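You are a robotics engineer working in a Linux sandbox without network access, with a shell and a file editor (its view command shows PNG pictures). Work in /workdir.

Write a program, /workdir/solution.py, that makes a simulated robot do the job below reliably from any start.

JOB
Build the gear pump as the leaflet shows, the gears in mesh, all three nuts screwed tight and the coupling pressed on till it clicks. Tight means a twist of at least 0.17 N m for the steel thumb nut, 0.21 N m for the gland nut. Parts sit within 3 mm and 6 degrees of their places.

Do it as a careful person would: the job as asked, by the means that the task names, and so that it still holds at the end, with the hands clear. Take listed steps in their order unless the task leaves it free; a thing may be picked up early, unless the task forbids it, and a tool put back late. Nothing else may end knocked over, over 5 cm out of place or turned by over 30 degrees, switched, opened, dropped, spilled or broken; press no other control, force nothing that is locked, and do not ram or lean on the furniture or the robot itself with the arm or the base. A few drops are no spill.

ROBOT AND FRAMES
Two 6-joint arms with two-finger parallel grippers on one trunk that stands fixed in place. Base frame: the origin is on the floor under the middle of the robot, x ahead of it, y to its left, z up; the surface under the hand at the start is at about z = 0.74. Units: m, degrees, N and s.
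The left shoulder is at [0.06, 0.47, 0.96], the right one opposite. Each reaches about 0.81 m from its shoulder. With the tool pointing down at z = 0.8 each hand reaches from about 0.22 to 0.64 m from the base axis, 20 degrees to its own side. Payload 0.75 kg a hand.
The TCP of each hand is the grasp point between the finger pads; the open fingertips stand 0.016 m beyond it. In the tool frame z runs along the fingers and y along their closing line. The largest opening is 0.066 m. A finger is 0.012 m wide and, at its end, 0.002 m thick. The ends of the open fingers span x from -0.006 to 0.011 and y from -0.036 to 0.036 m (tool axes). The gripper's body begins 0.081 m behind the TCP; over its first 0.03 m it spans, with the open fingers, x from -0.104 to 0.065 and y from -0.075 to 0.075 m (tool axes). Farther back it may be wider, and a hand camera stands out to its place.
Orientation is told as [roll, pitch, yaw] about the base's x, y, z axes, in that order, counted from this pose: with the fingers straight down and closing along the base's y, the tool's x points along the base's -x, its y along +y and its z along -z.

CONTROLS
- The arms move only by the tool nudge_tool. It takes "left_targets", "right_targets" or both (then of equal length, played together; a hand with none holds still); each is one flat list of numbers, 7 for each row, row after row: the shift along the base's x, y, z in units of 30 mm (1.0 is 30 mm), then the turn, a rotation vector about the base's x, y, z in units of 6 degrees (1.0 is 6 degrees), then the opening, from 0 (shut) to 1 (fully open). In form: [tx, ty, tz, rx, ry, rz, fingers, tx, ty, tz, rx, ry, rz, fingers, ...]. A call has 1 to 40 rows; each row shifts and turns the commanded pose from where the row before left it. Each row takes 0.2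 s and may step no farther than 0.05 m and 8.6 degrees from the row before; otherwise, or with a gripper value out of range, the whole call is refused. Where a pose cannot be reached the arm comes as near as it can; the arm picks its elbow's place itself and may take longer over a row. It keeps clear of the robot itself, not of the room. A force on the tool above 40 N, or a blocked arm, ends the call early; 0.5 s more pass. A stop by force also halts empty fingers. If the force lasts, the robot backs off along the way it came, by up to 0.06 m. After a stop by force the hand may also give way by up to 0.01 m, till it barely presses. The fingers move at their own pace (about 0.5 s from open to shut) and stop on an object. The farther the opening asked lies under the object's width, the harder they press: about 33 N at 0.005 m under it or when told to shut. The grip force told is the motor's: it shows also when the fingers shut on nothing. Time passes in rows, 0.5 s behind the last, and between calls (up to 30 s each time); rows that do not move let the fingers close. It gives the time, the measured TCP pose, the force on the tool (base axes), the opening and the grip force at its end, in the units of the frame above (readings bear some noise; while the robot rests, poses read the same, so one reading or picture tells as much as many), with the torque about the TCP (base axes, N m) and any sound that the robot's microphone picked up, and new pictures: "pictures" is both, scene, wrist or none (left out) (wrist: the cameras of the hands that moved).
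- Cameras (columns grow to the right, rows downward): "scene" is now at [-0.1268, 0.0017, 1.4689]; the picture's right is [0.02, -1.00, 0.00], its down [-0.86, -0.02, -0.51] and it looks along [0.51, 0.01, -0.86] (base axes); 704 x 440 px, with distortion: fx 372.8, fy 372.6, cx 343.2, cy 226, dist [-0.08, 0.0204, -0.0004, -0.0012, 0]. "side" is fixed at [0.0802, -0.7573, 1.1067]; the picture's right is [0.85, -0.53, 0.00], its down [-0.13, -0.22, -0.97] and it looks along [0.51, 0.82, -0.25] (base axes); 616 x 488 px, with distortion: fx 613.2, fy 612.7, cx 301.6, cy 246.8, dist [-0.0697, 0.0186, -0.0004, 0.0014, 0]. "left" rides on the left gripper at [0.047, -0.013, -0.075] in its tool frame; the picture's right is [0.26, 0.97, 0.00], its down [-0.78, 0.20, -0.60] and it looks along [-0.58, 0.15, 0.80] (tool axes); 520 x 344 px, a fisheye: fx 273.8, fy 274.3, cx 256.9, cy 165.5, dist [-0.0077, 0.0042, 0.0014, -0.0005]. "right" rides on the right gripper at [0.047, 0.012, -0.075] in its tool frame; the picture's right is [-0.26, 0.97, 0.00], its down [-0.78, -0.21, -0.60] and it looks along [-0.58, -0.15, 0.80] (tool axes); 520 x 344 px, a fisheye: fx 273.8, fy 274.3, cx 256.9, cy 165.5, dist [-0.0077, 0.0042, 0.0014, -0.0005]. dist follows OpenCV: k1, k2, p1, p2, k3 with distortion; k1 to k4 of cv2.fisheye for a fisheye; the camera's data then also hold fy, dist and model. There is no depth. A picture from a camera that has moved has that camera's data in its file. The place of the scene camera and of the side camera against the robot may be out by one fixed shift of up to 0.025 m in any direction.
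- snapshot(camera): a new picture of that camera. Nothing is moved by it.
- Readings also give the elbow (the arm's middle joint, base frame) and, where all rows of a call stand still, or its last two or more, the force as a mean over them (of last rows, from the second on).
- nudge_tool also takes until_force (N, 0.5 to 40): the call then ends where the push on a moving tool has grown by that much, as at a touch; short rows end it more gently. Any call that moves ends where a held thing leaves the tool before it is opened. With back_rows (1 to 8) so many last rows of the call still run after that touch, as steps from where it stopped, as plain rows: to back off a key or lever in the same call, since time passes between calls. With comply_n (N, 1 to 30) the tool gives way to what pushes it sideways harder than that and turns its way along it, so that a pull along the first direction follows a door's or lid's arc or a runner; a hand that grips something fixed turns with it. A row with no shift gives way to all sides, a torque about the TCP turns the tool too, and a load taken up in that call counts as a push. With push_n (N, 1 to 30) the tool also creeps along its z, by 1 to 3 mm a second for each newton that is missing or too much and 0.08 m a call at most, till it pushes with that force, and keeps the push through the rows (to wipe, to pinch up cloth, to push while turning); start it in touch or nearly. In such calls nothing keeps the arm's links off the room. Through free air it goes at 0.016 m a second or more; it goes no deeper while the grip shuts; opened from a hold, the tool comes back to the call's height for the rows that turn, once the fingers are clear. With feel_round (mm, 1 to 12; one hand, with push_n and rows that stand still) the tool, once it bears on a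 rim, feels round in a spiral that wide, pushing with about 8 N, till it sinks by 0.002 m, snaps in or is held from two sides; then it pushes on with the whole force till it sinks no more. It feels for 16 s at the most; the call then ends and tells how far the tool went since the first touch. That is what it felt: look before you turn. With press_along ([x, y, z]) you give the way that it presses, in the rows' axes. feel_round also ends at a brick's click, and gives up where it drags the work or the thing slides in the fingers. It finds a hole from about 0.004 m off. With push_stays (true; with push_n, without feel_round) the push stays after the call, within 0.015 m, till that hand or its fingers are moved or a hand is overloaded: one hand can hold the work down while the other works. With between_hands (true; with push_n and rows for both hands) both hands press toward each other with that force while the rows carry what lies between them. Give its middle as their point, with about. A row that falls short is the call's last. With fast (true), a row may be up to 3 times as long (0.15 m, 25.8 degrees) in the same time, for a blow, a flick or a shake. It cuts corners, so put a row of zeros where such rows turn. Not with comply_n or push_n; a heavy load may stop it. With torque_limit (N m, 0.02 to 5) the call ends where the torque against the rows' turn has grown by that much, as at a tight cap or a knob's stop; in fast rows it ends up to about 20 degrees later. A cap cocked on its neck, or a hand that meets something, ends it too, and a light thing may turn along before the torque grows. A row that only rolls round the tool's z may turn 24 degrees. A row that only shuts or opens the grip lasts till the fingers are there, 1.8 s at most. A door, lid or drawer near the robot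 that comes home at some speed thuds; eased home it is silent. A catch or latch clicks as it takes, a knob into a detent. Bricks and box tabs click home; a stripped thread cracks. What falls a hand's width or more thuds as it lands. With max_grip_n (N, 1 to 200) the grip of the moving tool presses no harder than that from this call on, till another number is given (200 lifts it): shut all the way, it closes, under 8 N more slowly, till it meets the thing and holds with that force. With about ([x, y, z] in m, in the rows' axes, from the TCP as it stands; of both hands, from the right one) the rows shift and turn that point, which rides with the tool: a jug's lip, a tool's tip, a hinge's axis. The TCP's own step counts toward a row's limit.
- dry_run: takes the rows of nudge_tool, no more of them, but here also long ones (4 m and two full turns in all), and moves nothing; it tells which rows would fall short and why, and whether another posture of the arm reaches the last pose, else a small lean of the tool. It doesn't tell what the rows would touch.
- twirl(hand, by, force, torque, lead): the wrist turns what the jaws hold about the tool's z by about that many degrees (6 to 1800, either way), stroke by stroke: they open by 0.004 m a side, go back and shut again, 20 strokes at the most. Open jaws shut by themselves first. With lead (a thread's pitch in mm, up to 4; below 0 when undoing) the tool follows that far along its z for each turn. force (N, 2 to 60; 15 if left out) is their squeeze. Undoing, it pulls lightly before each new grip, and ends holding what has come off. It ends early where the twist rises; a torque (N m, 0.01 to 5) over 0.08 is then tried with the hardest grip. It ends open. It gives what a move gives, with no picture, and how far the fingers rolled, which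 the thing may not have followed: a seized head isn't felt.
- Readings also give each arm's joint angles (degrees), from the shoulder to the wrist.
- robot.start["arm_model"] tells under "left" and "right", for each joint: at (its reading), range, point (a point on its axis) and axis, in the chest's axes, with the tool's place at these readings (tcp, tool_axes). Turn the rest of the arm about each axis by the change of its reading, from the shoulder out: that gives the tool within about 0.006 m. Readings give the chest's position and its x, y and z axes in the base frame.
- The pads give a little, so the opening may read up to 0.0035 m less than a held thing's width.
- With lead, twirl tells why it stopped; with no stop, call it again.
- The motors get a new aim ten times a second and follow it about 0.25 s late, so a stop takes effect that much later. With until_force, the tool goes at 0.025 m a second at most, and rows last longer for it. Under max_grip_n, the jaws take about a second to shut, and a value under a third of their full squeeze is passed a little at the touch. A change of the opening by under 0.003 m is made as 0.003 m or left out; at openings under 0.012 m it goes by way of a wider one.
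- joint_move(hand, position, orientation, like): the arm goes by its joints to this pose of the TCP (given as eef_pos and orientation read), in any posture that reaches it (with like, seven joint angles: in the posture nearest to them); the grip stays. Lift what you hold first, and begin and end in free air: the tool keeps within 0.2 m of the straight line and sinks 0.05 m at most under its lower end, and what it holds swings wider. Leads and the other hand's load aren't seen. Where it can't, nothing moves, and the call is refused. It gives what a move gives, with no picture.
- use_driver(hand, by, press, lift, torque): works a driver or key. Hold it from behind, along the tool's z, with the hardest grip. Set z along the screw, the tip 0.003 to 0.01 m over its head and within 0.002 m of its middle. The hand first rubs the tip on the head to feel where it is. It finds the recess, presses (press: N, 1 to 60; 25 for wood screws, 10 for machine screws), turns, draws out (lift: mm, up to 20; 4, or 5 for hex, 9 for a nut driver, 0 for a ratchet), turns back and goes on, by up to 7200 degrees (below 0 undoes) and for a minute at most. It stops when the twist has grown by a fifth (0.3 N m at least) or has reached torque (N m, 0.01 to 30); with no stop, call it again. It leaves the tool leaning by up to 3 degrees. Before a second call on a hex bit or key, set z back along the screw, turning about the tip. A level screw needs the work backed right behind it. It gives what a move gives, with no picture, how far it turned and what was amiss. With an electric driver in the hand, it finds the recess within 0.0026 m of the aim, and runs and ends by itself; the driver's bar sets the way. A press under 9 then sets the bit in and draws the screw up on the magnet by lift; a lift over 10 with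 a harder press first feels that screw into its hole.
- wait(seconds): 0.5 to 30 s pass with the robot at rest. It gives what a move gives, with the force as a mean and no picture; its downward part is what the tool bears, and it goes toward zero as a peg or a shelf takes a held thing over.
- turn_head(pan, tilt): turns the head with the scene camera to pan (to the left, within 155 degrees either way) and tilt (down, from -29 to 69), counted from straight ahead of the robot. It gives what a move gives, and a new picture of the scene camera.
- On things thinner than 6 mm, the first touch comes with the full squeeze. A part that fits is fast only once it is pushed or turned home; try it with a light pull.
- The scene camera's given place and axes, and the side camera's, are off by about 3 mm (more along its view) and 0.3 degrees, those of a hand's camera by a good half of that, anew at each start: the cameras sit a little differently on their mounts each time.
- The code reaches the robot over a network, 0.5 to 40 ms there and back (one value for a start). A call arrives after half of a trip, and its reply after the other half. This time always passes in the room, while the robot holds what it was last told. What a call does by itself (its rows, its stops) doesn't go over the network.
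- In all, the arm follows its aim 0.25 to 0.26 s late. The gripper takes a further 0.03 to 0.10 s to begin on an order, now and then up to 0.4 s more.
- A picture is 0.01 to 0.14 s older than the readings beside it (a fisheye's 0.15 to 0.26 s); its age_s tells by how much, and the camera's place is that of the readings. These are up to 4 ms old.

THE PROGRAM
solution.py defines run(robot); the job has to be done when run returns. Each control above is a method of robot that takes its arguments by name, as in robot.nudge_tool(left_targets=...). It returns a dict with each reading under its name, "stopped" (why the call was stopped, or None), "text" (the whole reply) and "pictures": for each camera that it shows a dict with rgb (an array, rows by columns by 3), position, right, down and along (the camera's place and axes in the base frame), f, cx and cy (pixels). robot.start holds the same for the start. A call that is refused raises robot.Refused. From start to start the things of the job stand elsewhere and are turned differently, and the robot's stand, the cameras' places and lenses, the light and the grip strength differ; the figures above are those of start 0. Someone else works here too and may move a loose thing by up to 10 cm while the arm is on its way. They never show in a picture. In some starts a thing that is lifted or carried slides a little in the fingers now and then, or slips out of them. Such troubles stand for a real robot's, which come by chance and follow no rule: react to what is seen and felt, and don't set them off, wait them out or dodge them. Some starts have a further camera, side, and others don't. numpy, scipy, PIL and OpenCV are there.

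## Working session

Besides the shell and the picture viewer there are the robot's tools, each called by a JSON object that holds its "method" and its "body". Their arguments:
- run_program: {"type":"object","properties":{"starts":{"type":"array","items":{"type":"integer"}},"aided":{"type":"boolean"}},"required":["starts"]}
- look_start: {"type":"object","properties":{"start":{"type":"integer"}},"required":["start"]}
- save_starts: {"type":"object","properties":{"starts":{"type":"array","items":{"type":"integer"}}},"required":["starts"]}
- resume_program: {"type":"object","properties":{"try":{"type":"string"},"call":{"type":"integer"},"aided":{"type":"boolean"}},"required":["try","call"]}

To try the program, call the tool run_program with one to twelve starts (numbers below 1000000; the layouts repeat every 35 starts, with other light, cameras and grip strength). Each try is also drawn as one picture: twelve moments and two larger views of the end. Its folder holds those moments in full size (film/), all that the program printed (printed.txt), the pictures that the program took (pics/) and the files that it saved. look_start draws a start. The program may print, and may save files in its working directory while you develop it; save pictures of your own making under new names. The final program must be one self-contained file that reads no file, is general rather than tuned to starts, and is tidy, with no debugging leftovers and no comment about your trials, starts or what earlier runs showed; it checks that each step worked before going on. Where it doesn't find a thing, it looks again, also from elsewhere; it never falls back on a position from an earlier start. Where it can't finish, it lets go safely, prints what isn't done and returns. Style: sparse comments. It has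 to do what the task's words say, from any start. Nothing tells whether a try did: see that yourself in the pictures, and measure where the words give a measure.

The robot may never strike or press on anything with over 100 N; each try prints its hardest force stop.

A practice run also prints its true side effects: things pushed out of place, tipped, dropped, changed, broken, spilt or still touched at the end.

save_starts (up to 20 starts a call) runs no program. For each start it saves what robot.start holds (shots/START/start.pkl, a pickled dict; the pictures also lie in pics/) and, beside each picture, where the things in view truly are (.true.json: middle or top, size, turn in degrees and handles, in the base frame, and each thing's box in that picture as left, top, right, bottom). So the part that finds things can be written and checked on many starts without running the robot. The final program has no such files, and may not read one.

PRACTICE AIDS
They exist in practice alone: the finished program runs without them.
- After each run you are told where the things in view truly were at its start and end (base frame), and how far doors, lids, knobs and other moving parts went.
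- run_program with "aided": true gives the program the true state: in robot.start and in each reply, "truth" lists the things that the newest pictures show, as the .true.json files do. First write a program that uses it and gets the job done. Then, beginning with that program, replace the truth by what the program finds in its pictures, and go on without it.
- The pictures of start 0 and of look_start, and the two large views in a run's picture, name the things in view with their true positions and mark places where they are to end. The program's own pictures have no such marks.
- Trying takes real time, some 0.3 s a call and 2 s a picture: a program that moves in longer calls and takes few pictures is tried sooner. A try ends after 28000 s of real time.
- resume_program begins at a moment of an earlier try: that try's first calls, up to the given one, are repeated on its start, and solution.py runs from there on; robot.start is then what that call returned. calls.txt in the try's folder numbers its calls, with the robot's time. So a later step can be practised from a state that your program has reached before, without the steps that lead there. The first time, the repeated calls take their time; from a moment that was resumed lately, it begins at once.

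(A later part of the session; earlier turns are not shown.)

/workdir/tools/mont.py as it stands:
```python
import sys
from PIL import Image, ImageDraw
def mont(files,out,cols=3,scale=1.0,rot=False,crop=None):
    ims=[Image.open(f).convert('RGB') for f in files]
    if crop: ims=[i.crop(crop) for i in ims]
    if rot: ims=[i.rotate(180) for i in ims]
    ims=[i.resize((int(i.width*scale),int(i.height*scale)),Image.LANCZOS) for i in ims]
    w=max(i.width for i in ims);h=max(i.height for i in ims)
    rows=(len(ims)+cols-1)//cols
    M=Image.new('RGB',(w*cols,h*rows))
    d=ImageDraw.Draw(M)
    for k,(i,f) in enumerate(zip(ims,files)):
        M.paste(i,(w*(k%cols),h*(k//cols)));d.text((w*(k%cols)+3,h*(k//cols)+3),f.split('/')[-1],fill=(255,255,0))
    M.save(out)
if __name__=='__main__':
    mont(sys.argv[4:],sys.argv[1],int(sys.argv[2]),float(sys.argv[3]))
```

```bash
cd /workdir; cut -c1-170 runs/016_start0/printed.txt
```

```text
   fit jig [-5.17  0.95 -2.01  0.55  0.78 -1.9 ] 0.88 421 pic 1
   fit jig [ 0.29 -0.49  0.16 -0.21 -0.12 -0.02] 0.84 411 pic 2
   fit jig [ 0.81  0.76  0.93  0.11  0.17 -0.06] 0.9 380 pic 3
   fit jig [-0.15 -0.72  0.37 -0.06 -0.08  0.05] 0.88 384 pic 4
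   fit jig [ 0.2  -0.5   0.45  0.04  0.09  0.03] 0.84 309 pic 5
carbon bush 35.0 24.595681564244202 -21.905278635924965
   fit carbon bush [-0.03 -1.73  0.04  0.01 -0.01  0.32] 0.63 48 pic 6
   fit carbon bush [-0.05 -0.29 -0.05  0.01 -0.01  0.  ] 0.62 56 pic 7
   fit carbon bush [ 0.09 -0.17 -0.36 -0.01  0.01  0.09] 0.57 55 pic 8
  shut     #22 t36 [ 0.74  0.44 -1.  ] [ 0.03 -0.11  0.05] F [-4.  6.  3.] w 14.2 33.2
   TRUE carbon bush [-159.   56.    7.] yaw -119.0 tilt 0 z [ 0. 14.]
   fit held [ 0.59  1.13 -0.15 -1.87  1.27  0.01] 0.65 36 pic 9
   fit jig [ 0.07 -0.24  0.16 -0.02  0.12  0.03] 0.76 364 pic 10
   fit held [ 0.44  0.88 -1.25 -1.5   1.08 -0.  ] 0.61 36 pic 11
  10       #30 t47 [ 0.47  0.02 -0.78] [-0.09 -0.04 -0.04] F [ 1. -2.  3.] w 14.2 32.9
  3        #31 t48 [-0.54  0.92 -0.89] [-0.06  0.1   0.21] F [-2.  2.  3.] w 14.2 32.4
   fit jig [-0.37 -0.09  0.01 -0.04  0.22 -0.01] 0.77 306 pic 12
   fit held [ 0.89 -0.56 -0.94  0.17  0.12  0.  ] 0.54 34 pic 13
   TRUE carbon bush [ 0. 14. 49.] yaw -166.0 tilt 0 z [42. 56.]
  in       #33 t50 [0.39 0.57 4.52] [-0.16 -0.22  0.17] F [-3.  4.  5.] w 14.2 33.7
   fit held [-0.22 -1.61 -0.45  0.35  0.59  0.  ] 0.7 43 pic 14
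   TRUE carbon bush [ 1. 13. 49.] yaw -166.0 tilt 0 z [42. 56.]
  4        #36 t53 [ 0.68 -0.41 -0.3 ] [ 0.1  -0.   -0.02] F [-0. -0.  4.] w 14.2 33.6
  in       #37 t55 [ 1.3  -1.73  4.48] [-0.32 -0.55 -0.43] F [ 6. -6.  7.] w 14.2 32.8
   fit held [-0.17 -0.48 -0.95  0.4  -0.02  0.  ] 0.42 27 pic 15
   TRUE carbon bush [ 2. 11. 49.] yaw -166.0 tilt 0 z [42. 56.]
  4        #40 t58 [-0.77  0.72  0.09] [ 0.14 -0.   -0.15] F [-10.  10.   4.] w 14.2 33.4
  in       #41 t59 [ 0.18 -0.48  4.53] [-0.06 -0.23 -0.18] F [-16.  14.   9.] w 14.2 32.9
   fit held [-0.29 -0.51 -0.76 -0.43 -0.74  0.  ] 0.71 44 pic 16
   TRUE carbon bush [ 1. 12. 49.] yaw -166.0 tilt 0 z [42. 55.]
  4        #44 t62 [-0.41  1.03 -0.88] [ 0.18 -0.26 -0.04] F [ 1. -2.  4.] w 14.2 32.9
  in       #45 t64 [-0.2   0.59  4.62] [-0.08 -0.23 -0.02] F [-10.   9.   8.] w 14.2 33.0
   fit held [-0.12 -0.96 -0.68  0.42  0.14  0.  ] 0.67 42 pic 17
   TRUE carbon bush [ 1. 13. 49.] yaw -166.0 tilt 0 z [42. 56.]
  4        #48 t67 [-0.42  0.07  0.72] [-0.21 -0.11 -0.13] F [-11.  10.   2.] w 14.2 33.0
   TRUE carbon bush [-1. 11. 46.] yaw -179.0 tilt 28 z [35. 57.]
   TRUE carbon bush [-1. 11. 46.] yaw -179.0 tilt 28 z [35. 57.]
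carbon bush 35.0 23.008411037740515 -41.51573128902828
   fit carbon bush [-2.45 -0.09 -0.14  0.   -0.01 -0.09] 0.72 56 pic 20
   fit carbon bush [-0.22 -0.08 -0.27 -0.01 -0.01  0.01] 0.62 56 pic 21
   fit carbon bush [ 0.09  0.14 -0.19 -0.01  0.01  0.02] 0.59 55 pic 22
  shut     #62 t84 [ 0.08 -2.22  0.47] [-0.37  0.07  0.11] F [-2.  5.  3.] w 14.5 32.8
   TRUE carbon bush [-212.   94.    8.] yaw -52.0 tilt 1 z [ 1. 15.]
   fit held [ 1.12 -2.26  0.68  0.28  1.98  0.  ] 0.58 33 pic 23
   fit jig [ 0.41 -0.03 -0.03 -0.02 -0.08 -0.05] 0.73 320 pic 24
   fit held [ 1.2  -2.1   0.49  0.7   1.46  0.  ] 0.65 38 pic 25
  10       #70 t96 [ 0.71 -3.04  3.77] [-0.66 -0.52 -0.03] F [-2.  0.  4.] w 14.5 33.3
  3        #71 t98 [ 1.94 -1.91  1.7 ] [-0.82 -0.52  0.06] F [ 2. -0.  4.] w 14.5 32.6
   fit jig [-0.13 -0.08 -0.05  0.03  0.05  0.06] 0.66 303 pic 26
   fit held [ 0.65 -2.09  0.64  0.42  0.97  0.  ] 0.55 32 pic 27
   TRUE carbon bush [  1. -16.  55.] yaw -117.0 tilt 1 z [48. 62.]
  in       #73 t100 [ 1.16 -0.87  2.1 ] [-0.95 -0.7   0.07] F [ 2. -3.  4.] w 14.5 32.6
   fit held [ 0.31 -0.55  0.82  1.04  0.81  0.  ] 0.38 15 pic 28
   TRUE carbon bush [  0. -15.  49.] yaw -116.0 tilt 1 z [42. 56.]
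  4        #76 t103 [ 0.92 -0.7   1.37] [-0.18 -0.21  0.1 ] F [-6.  6.  4.] w 14.5 32.9
  in       #77 t105 [ 1.82 -1.62  2.56] [-0.47 -0.54  0.11] F [ 1. -2.  2.] w 14.5 32.9
   fit held [ 0.37 -1.99  0.81  0.88  0.15 -0.  ] 0.53 29 pic 29
   TRUE carbon bush [  1. -16.  49.] yaw -116.0 tilt 1 z [42. 56.]
  4        #80 t108 [-0.01  0.13 -0.05] [-0.12 -0.14  0.1 ] F [ 2. -0.  3.] w 14.5 32.9
  in       #81 t110 [ 0.31 -0.11  2.38] [-0.19 -0.22  0.11] F [-6.  6.  7.] w 14.5 33.2
   fit held [ 0.38 -1.87  0.81 -0.28 -0.04 -0.  ] 0.51 29 pic 30
   TRUE carbon bush [ -1. -15.  49.] yaw -116.0 tilt 1 z [42. 56.]
  4        #84 t113 [-1.21  0.22 -1.17] [-0.18  0.09  0.13] F [-11.   9.   3.] w 14.5 33.2
  in       #85 t114 [ 0.94 -1.41  2.38] [-0.36 -0.15  0.14] F [-11.  11.   6.] w 14.5 33.1
   fit held [ 0.55 -1.93  0.75  0.79  0.13 -0.  ] 0.52 30 pic 31
   TRUE carbon bush [  0. -16.  49.] yaw -116.0 tilt 1 z [42. 56.]
  4        #88 t118 [-1.03 -0.5  -2.2 ] [-0.14  0.26 -0.13] F [-14.  12.   3.] w 14.5 33.0
   TRUE carbon bush [ -1. -13.  48.] yaw -111.0 tilt 19 z [38. 58.]
   TRUE carbon bush [  1. -12.  46.] yaw -110.0 tilt 38 z [34. 57.]
dowel pin 44.0 49.01302147971758 -51.34113928821849
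   fit dowel pin [-0.64 -0.57  0.01  0.   -0.   -0.03] 0.41 13 pic 34
   fit dowel pin [-0.12 -0.45 -0.34  0.01 -0.01 -0.01] 0.45 20 pic 35
   fit dowel pin [-0.12  0.1   0.22 -0.01 -0.02 -0.  ] 0.36 17 pic 36
  shut     #102 t135 [0.74 0.28 2.18] [0.44 0.13 0.  ] F [-8.  6.  4.] w 6.4 33.0
   TRUE dowel pin [ 10. 220.  21.] yaw -90.0 tilt 0 z [ 2. 39.]
   fit held [ 0.12 -0.57  0.1   0.24 -0.48 -0.  ] 0.67 32 pic 37
   fit jig [ 0.81 -0.34 -0.55 -0.08 -0.13 -0.27] 0.78 120 pic 38
   fit held [ 0.15 -0.34 -0.06  0.4  -0.48 -0.  ] 0.88 41 pic 39
  10       #110 t148 [-2.97 -0.04 -5.8 ] [ 0.37  0.55 -0.38] F [-11.  10.   3.] w 6.4 33.5
  3        #111 t149 [-0.13  0.99 -0.07] [ 0.26  0.53 -0.14] F [-14.  10.   2.] w 6.4 32.1
   fit jig [ 0.46 -0.06 -0.48 -0.23  0.08 -0.38] 0.64 173 pic 40
   fit held [ 0.05 -0.55 -0.09  0.16 -0.34 -0.  ] 0.75 35 pic 41
   TRUE dowel pin [ 14. -35.  64.] yaw 169.0 tilt 1 z [45. 82.]
  in       #113 t152 [0.17 0.17 3.3 ] [ 0.02  0.5  -0.01] F [-7.  6.  4.] w 6.4 33.6
   fit held [ 0.19 -0.22  0.01  0.26 -0.02  0.  ] 0.62 22 pic 42
   TRUE dowel pin [ 14. -36.  54.] yaw 169.0 tilt 0 z [36. 73.]
  4        #116 t155 [-0.62  0.22 -1.08] [-0.07  0.15 -0.01] F [-2.  2.  4.] w 6.4 33.0
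  in       #117 t157 [-0.48  0.2   1.2 ] [-0.21 -0.12 -0.07] F [-3.  1.  4.] w 6.4 32.7
   fit held [ 0.08 -0.13  0.04  0.13 -0.07 -0.  ] 0.62 19 pic 43
   TRUE dowel pin [ 14. -36.  52.] yaw 168.0 tilt 2 z [34. 71.]
   TRUE dowel pin [ 14. -36.  46.] yaw 169.0 tilt 0 z [28. 65.]
   TRUE dowel pin [ 14. -36.  46.] yaw 169.0 tilt 0 z [28. 65.]
dowel pin 35.0 35.79405142817068 -55.5680962157972
   fit dowel pin [-0.03 -0.63  0.04  0.    0.   -0.01] 0.39 11 pic 46
   fit dowel pin [ 0.2  -0.26 -0.    0.   -0.   -0.  ] 0.31 12 pic 47
   fit dowel pin [ 0.15 -0.28 -0.23  0.01  0.   -0.  ] 0.49 22 pic 48
  shut     #132 t176 [-1.01 -0.42 -2.22] [ 0.24  0.1  -0.03] F [-4.  3.  3.] w 6.7 32.8
   TRUE dowel pin [  9. 172.  21.] yaw -93.0 tilt 3 z [ 2. 40.]
   fit held [-0.95 -0.49 -1.24  0.77 -1.48  0.  ] 0.63 24 pic 49
   fit jig [ 0.25 -0.27  0.08 -0.07  0.07 -0.1 ] 0.7 218 pic 50
   fit held [-0.05  0.35  0.42 -0.1  -0.39 -0.  ] 0.65 23 pic 51
  10       #140 t188 [-0.29 -1.18 -1.88] [0.08 0.33 0.15] F [0. 0. 4.] w 6.7 32.9
  3        #141 t189 [ 0.13 -0.47  1.42] [0.09 0.31 0.06] F [1. 0. 4.] w 6.7 32.6
   fit jig [-0.2   0.21 -0.8   0.08  0.15 -0.06] 0.76 254 pic 52
   fit held [-0.23  0.41  0.34 -0.29 -0.02  0.  ] 0.49 8 pic 53
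   TRUE dowel pin [14. 37. 64.] yaw 176.0 tilt 2 z [45. 82.]
  in       #143 t192 [ 0.92 -1.73  7.49] [-0.36 -0.06  0.2 ] F [0. 1. 8.] w 6.7 33.3
   fit held [-0.15  0.2   0.06 -0.15 -0.07 -0.  ] 0.45 7 pic 54
   TRUE dowel pin [15. 36. 59.] yaw 178.0 tilt 0 z [41. 78.]
  4        #146 t195 [-0.47 -0.48 -0.07] [-0.02  0.2  -0.  ] F [-0. -1.  4.] w 6.7 33.0
  in       #147 t197 [ 0.2  -1.31  3.2 ] [-0.26 -0.13 -0.01] F [-5.  2.  5.] w 6.7 32.9
   fit held [-0.18  0.24  0.08 -0.29 -0.25  0.  ] 0.51 6 pic 55
   TRUE dowel pin [14. 36. 54.] yaw 179.0 tilt 0 z [36. 73.]
  4        #150 t201 [-1.83  2.2  -4.31] [0.35 0.45 0.29] F [-8.  6.  2.] w 6.7 32.8
  in       #151 t202 [ 0.21 -1.45  6.64] [-0.1   0.34  0.3 ] F [-7.  4.  4.] w 6.7 32.9
   fit held [-0.24  0.24 -0.02 -0.15 -0.22  0.  ] 0.55 8 pic 56
   TRUE dowel pin [14. 36. 57.] yaw 179.0 tilt 0 z [38. 75.]
  4        #154 t205 [-0.54 -0.66  0.75] [-0.02 -0.02  0.07] F [-9.  5.  3.] w 6.7 32.5
  in       #155 t207 [ 1.48 -2.41  7.53] [-0.55 -0.37  0.11] F [-10.   7.   8.] w 6.7 32.9
   fit held [-0.48  0.06 -0.66  0.63 -0.69  0.  ] 0.38 6 pic 57
   TRUE dowel pin [15. 35. 60.] yaw 180.0 tilt 1 z [41. 78.]
  4        #158 t211 [-3.1  -0.29 -4.04] [ 0.31  0.71 -0.23] F [-14.   9.   1.] w 6.7 33.1
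   TRUE dowel pin [15. 35. 60.] yaw 180.0 tilt 15 z [41. 79.]
   # 161 nudge_tool None | heard: thud
   TRUE dowel pin [ 14. -36.  46.] yaw 169.0 tilt 0 z [28. 65.]
STATE pins call 162
```

```bash
cd /workdir; cut -c1-150 runs/016_start1/printed.txt | grep -v "fit " | head -50; ls runs/016_start1/dbg | wc -l; python3 tools/mont.py pics/m.png 3 0.5 runs/016_start1/dbg/0{09,12,14,16,19,30}.jpg
```

```text
carbon bush 35.0 28.07064461503014 -21.925068888064338
  shut     #22 t37 [ 0.09  0.47 -0.62] [-0.03 -0.06 -0.07] F [-4.  6.  4.] w 14.8 32.9
   TRUE carbon bush [-188.  129.    7.] yaw -93.0 tilt 0 z [ 0. 14.]
  10       #30 t49 [0.29 0.34 0.43] [-0.14  0.01 -0.16] F [0. 1. 3.] w 14.8 32.9
  3        #31 t50 [-0.58  0.66 -1.73] [ 0.07  0.24 -0.2 ] F [-4.  4.  4.] w 14.8 33.5
   TRUE carbon bush [ 2. 13. 50.] yaw -144.0 tilt 1 z [43. 56.]
  in       #33 t52 [ 0.95 -0.45  4.31] [-0.29 -0.26 -0.22] F [-3.  3.  5.] w 14.8 32.7
   TRUE carbon bush [ 3. 12. 49.] yaw -144.0 tilt 0 z [42. 56.]
  4        #36 t55 [ 0.45  0.4  -1.12] [ 0.05  0.06 -0.  ] F [-3.  3.  3.] w 14.8 33.0
  in       #37 t57 [0.67 0.11 4.08] [ 0.04 -0.05  0.  ] F [-6.  6.  7.] w 14.8 32.9
   TRUE carbon bush [ 3. 12. 49.] yaw -143.0 tilt 0 z [42. 56.]
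  4        #40 t60 [-0.    1.97 -2.36] [0.53 0.14 0.12] F [-6.  5.  3.] w 14.8 32.7
  in       #41 t61 [1.25 0.5  4.01] [ 0.32 -0.18  0.13] F [-10.   9.   7.] w 14.8 33.1
   TRUE carbon bush [ 4. 13. 49.] yaw -143.0 tilt 0 z [42. 56.]
  4        #44 t64 [-1.02  0.6  -2.6 ] [ 0.2   0.42 -0.02] F [-6.  5.  3.] w 14.8 32.8
  in       #45 t66 [-0.1  -0.58  4.06] [-0.04  0.1  -0.19] F [-9.  8.  6.] w 14.8 33.5
   TRUE carbon bush [ 2. 11. 49.] yaw -143.0 tilt 0 z [42. 56.]
  4        #48 t69 [ 0.47 -0.62  1.4 ] [-0.29 -0.08  0.14] F [ 2. -1.  4.] w 14.8 32.9
   TRUE carbon bush [-1. 13. 46.] yaw -139.0 tilt 31 z [34. 57.]
   TRUE carbon bush [-1. 13. 46.] yaw -139.0 tilt 31 z [34. 57.]
carbon bush 44.0 37.833748588043356 -14.691227560608207
  shut     #62 t87 [-0.39 -0.16  0.62] [-0.2  -0.02 -0.14] F [-7.  7.  4.] w 14.3 32.5
   TRUE carbon bush [-66. 139.   7.] yaw -68.0 tilt 1 z [ 0. 14.]
  10       #70 t99 [1.13 0.15 0.91] [0.1  0.05 0.12] F [-9. 10.  4.] w 14.3 33.2
  3        #71 t100 [ 2.21 -2.07  4.16] [-0.47 -0.4   0.05] F [-2.  3.  4.] w 14.3 32.8
   TRUE carbon bush [  4. -15.  56.] yaw -121.0 tilt 1 z [49. 63.]
  in       #73 t103 [ 1.06 -1.8   3.72] [-0.68 -0.56 -0.24] F [-2.  1.  6.] w 14.3 33.2
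   TRUE carbon bush [  3. -15.  49.] yaw -121.0 tilt 1 z [42. 56.]
  4        #76 t106 [ 0.21 -0.96  1.79] [-0.08  0.09 -0.16] F [-7.  8.  3.] w 14.3 33.3
  in       #77 t108 [ 1.15 -1.33  3.6 ] [-0.12 -0.32 -0.34] F [-5.  5.  7.] w 14.3 33.0
   TRUE carbon bush [  3. -14.  49.] yaw -122.0 tilt 1 z [42. 56.]
  4        #80 t111 [ 0.06 -0.59  0.39] [-0.26  0.02 -0.22] F [ 1. -2.  4.] w 14.3 32.7
  in       #81 t113 [ 0.69 -1.26  3.78] [-0.36 -0.32 -0.42] F [ 0. -1.  5.] w 14.3 33.2
   TRUE carbon bush [  3. -14.  49.] yaw -122.0 tilt 1 z [42. 56.]
  4        #84 t116 [ 1.1  -0.36  2.12] [-0.28 -0.29 -0.07] F [-2.  2.  3.] w 14.3 32.9
  in       #85 t118 [ 1.34 -1.16  3.7 ] [-0.33 -0.51 -0.31] F [-8.  9.  8.] w 14.3 32.6
   TRUE carbon bush [  3. -14.  49.] yaw -122.0 tilt 0 z [42. 56.]
  4        #88 t121 [ 0.55 -0.01  0.08] [ 0.   -0.08 -0.16] F [-8.  9.  4.] w 14.3 33.1
   TRUE carbon bush [ -1. -13.  46.] yaw -120.0 tilt 39 z [33. 58.]
   TRUE carbon bush [ -1. -13.  46.] yaw -120.0 tilt 39 z [33. 58.]
dowel pin 44.0 48.98491288380939 -51.35911938515909
  shut     #102 t139 [0.9  0.14 0.82] [ 0.07  0.2  -0.25] F [-11.   7.   4.] w 6.4 33.2
   TRUE dowel pin [ 10. 220.  21.] yaw -90.0 tilt 1 z [ 2. 39.]
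  10       #110 t152 [-1.21 -0.22 -2.19] [ 0.22  0.42 -0.03] F [-4.  4.  3.] w 6.4 32.9
  3        #111 t153 [-1.04 -0.2   0.73] [0.26 0.42 0.06] F [-4.  2.  3.] w 6.4 32.7
   TRUE dowel pin [ 14. -38.  63.] yaw 170.0 tilt 1 z [45. 82.]
  in       #113 t156 [0.34 0.27 0.8 ] [0.18 0.47 0.26] F [-10.   6.   4.] w 6.4 33.6
   TRUE dowel pin [ 15. -37.  52.] yaw 170.0 tilt 4 z [33. 71.]
   TRUE dowel pin [ 14. -36.  46.] yaw 169.0 tilt 0 z [28. 65.]
   TRUE dowel pin [ 14. -36.  46.] yaw 169.0 tilt 0 z [28. 65.]
55
```

View /workdir/pics/m.png

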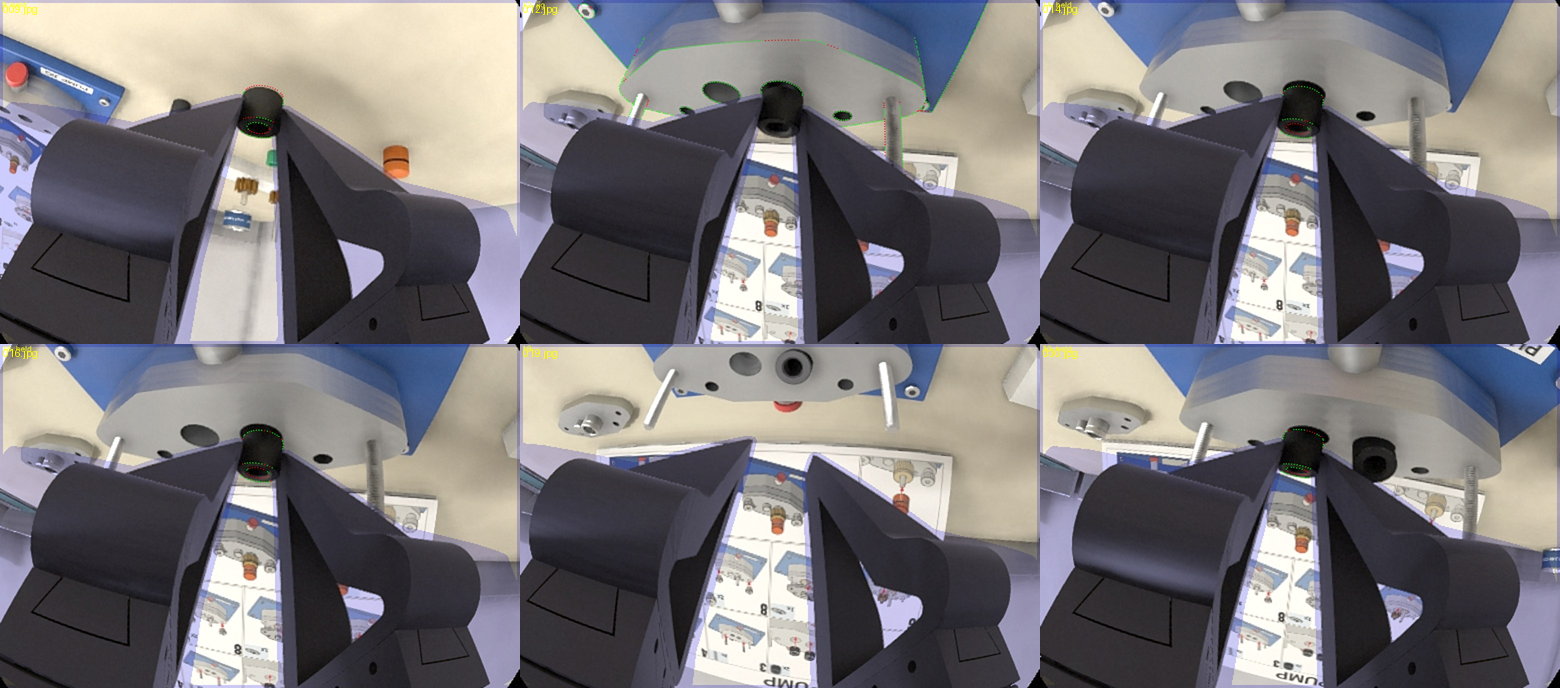

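```bash
cd /workdir; cut -c1-150 runs/016_start1/printed.txt | sed -n '1,24p;42,56p'; python3 - <<'E'
import cv2,numpy as np
ims=[]
for s,n in((1,6),(1,7),(1,8),(1,9),(1,11),(0,6),(0,7),(0,8),(0,9),(0,11)):
    im=cv2.imread(f'/workdir/runs/016_start{s}/dbg/{n:03d}.jpg');ims.append(im[20:320,380:680])
cv2.imwrite('/workdir/pics/m.png',np.vstack([np.hstack(ims[:5]),np.hstack(ims[5:])]))
E
```

```text
   fit jig [-8.22 -0.44 -3.    0.04  2.13 -4.6 ] 0.95 463 pic 1
   fit jig [-0.62 -0.16 -0.17 -0.08  0.21  0.01] 0.95 466 pic 2
   fit jig [ 0.06  1.09  0.57  0.1   0.04 -0.15] 0.95 389 pic 3
   fit jig [-0.73 -0.75  0.23 -0.   -0.04  0.05] 0.96 456 pic 4
   fit jig [-0.29  0.32 -0.32  0.01  0.01  0.07] 0.94 341 pic 5
carbon bush 35.0 28.07064461503014 -21.925068888064338
   fit carbon bush [-2.03 -1.26  0.27  0.01 -0.03 -0.1 ] 0.78 61 pic 6
   fit carbon bush [-0.27 -0.5   0.24  0.03 -0.04 -0.  ] 0.75 70 pic 7
   fit carbon bush [-0.09  0.1  -0.36 -0.01  0.    0.01] 0.63 60 pic 8
  shut     #22 t37 [ 0.09  0.47 -0.62] [-0.03 -0.06 -0.07] F [-4.  6.  4.] w 14.8 32.9
   TRUE carbon bush [-188.  129.    7.] yaw -93.0 tilt 0 z [ 0. 14.]
   fit held [ 0.4   0.56  0.03 -0.02 -0.61 -0.  ] 0.49 30 pic 9
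   fit jig [-0.17 -0.05  0.09 -0.05  0.07 -0.13] 0.93 399 pic 10
   fit held [ 0.56  0.67 -0.14 -1.92 -1.22 -0.  ] 0.61 37 pic 11
  10       #30 t49 [0.29 0.34 0.43] [-0.14  0.01 -0.16] F [0. 1. 3.] w 14.8 32.9
  3        #31 t50 [-0.58  0.66 -1.73] [ 0.07  0.24 -0.2 ] F [-4.  4.  4.] w 14.8 33.5
   fit jig [-0.35 -0.13  0.29 -0.    0.21  0.01] 0.87 336 pic 12
   fit held [ 0.55  0.69 -0.01 -0.79  1.81 -0.  ] 0.62 37 pic 13
   TRUE carbon bush [ 2. 13. 50.] yaw -144.0 tilt 1 z [43. 56.]
  in       #33 t52 [ 0.95 -0.45  4.31] [-0.29 -0.26 -0.22] F [-3.  3.  5.] w 14.8 32.7
   fit held [ 0.53  0.57  0.06 -1.    1.32  0.  ] 0.62 37 pic 14
   TRUE carbon bush [ 3. 12. 49.] yaw -144.0 tilt 0 z [42. 56.]
  4        #36 t55 [ 0.45  0.4  -1.12] [ 0.05  0.06 -0.  ] F [-3.  3.  3.] w 14.8 33.0
  in       #37 t57 [0.67 0.11 4.08] [ 0.04 -0.05  0.  ] F [-6.  6.  7.] w 14.8 32.9
  shut     #62 t87 [-0.39 -0.16  0.62] [-0.2  -0.02 -0.14] F [-7.  7.  4.] w 14.3 32.5
   TRUE carbon bush [-66. 139.   7.] yaw -68.0 tilt 1 z [ 0. 14.]
   fit held [ 1.09  0.3   0.21 -0.42  1.9  -0.  ] 0.8 45 pic 23
   fit jig [ 0.   -0.2   0.12 -0.03  0.01 -0.02] 0.82 367 pic 24
   fit held [ 1.29  0.38  0.14 -0.36  1.98  0.  ] 0.8 46 pic 25
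  10       #70 t99 [1.13 0.15 0.91] [0.1  0.05 0.12] F [-9. 10.  4.] w 14.3 33.2
  3        #71 t100 [ 2.21 -2.07  4.16] [-0.47 -0.4   0.05] F [-2.  3.  4.] w 14.3 32.8
   fit jig [-0.07 -0.16  0.12 -0.06 -0.02 -0.02] 0.77 360 pic 26
   fit held [ 1.07  0.18  0.4  -0.27  1.09 -0.  ] 0.7 41 pic 27
   TRUE carbon bush [  4. -15.  56.] yaw -121.0 tilt 1 z [49. 63.]
  in       #73 t103 [ 1.06 -1.8   3.72] [-0.68 -0.56 -0.24] F [-2.  1.  6.] w 14.3 33.2
   fit held [ 0.5   0.17  0.23 -0.24  2.39  0.  ] 0.64 37 pic 28
   TRUE carbon bush [  3. -15.  49.] yaw -121.0 tilt 1 z [42. 56.]
  4        #76 t106 [ 0.21 -0.96  1.79] [-0.08  0.09 -0.16] F [-7.  8.  3.] w 14.3 33.3
  in       #77 t108 [ 1.15 -1.33  3.6 ] [-0.12 -0.32 -0.34] F [-5.  5.  7.] w 14.3 33.0
```

View /workdir/pics/m.png

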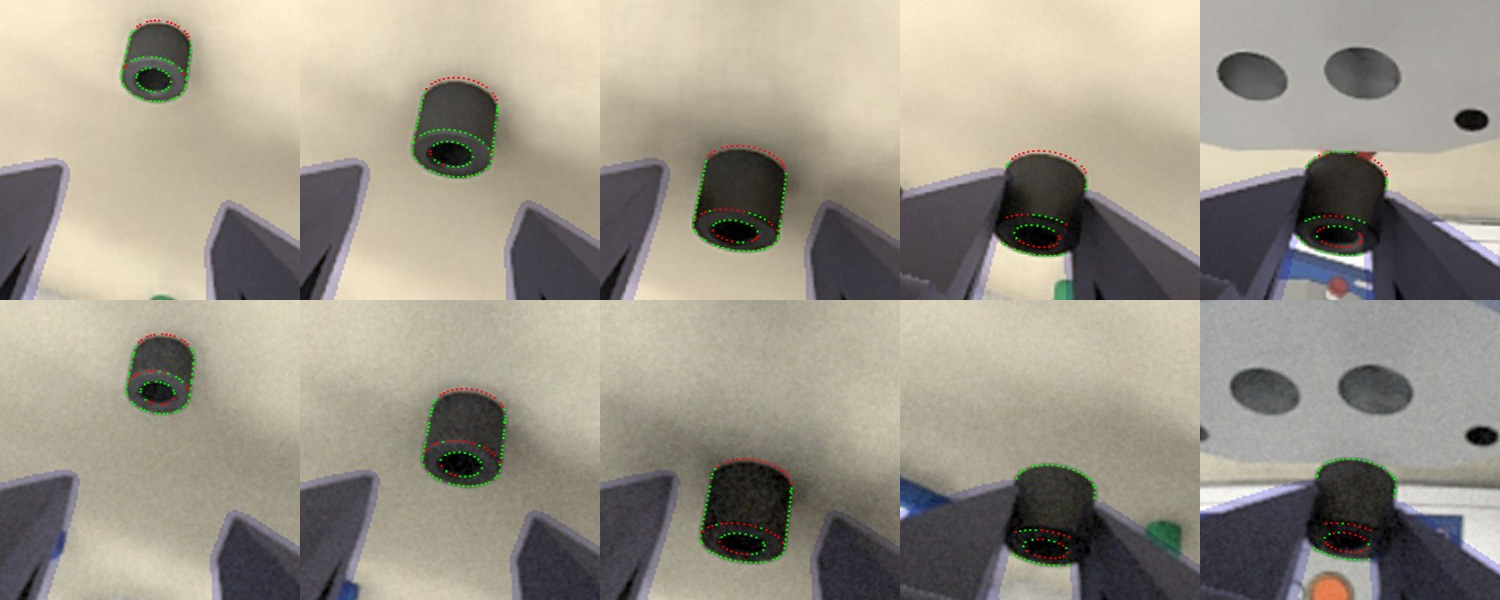

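```bash
cd /workdir; ls; wc -l src/*.py tools/*.py
```

```text
__pycache__
exp1.py
exp2.py
exp3.py
exp4.py
exp5.py
exp6.py
exp7.py
exp8.py
mk.sh
pics
runs
shots
solution.py
src
start0
tools
   84 src/a_geom.py
  251 src/b_vision.py
  104 src/c_models.py
  106 src/d_chain.py
  147 src/e_arm.py
   60 src/f_plan.py
  128 src/g_work.py
   38 tools/ba.py
    2 tools/blob.py
   29 tools/cal.py
   38 tools/cam.py
   33 tools/dev.py
   75 tools/devhead.py
   26 tools/err0.py
   34 tools/err1.py
   24 tools/explib.py
   72 tools/fing.py
   12 tools/fr0.py
   14 tools/fr1.py
   41 tools/fr2.py
   14 tools/fr3.py
   16 tools/fr4.py
   49 tools/fr5.py
   18 tools/fr6.py
   18 tools/fused.py
   39 tools/jig0.py
   16 tools/jig1.py
   19 tools/jig2.py
   31 tools/kin.py
   30 tools/mock.py
   16 tools/mont.py
   20 tools/mount.py
   15 tools/parts0.py
   74 tools/parts1.py
   28 tools/pl0.py
   17 tools/plot.py
 1738 total
```

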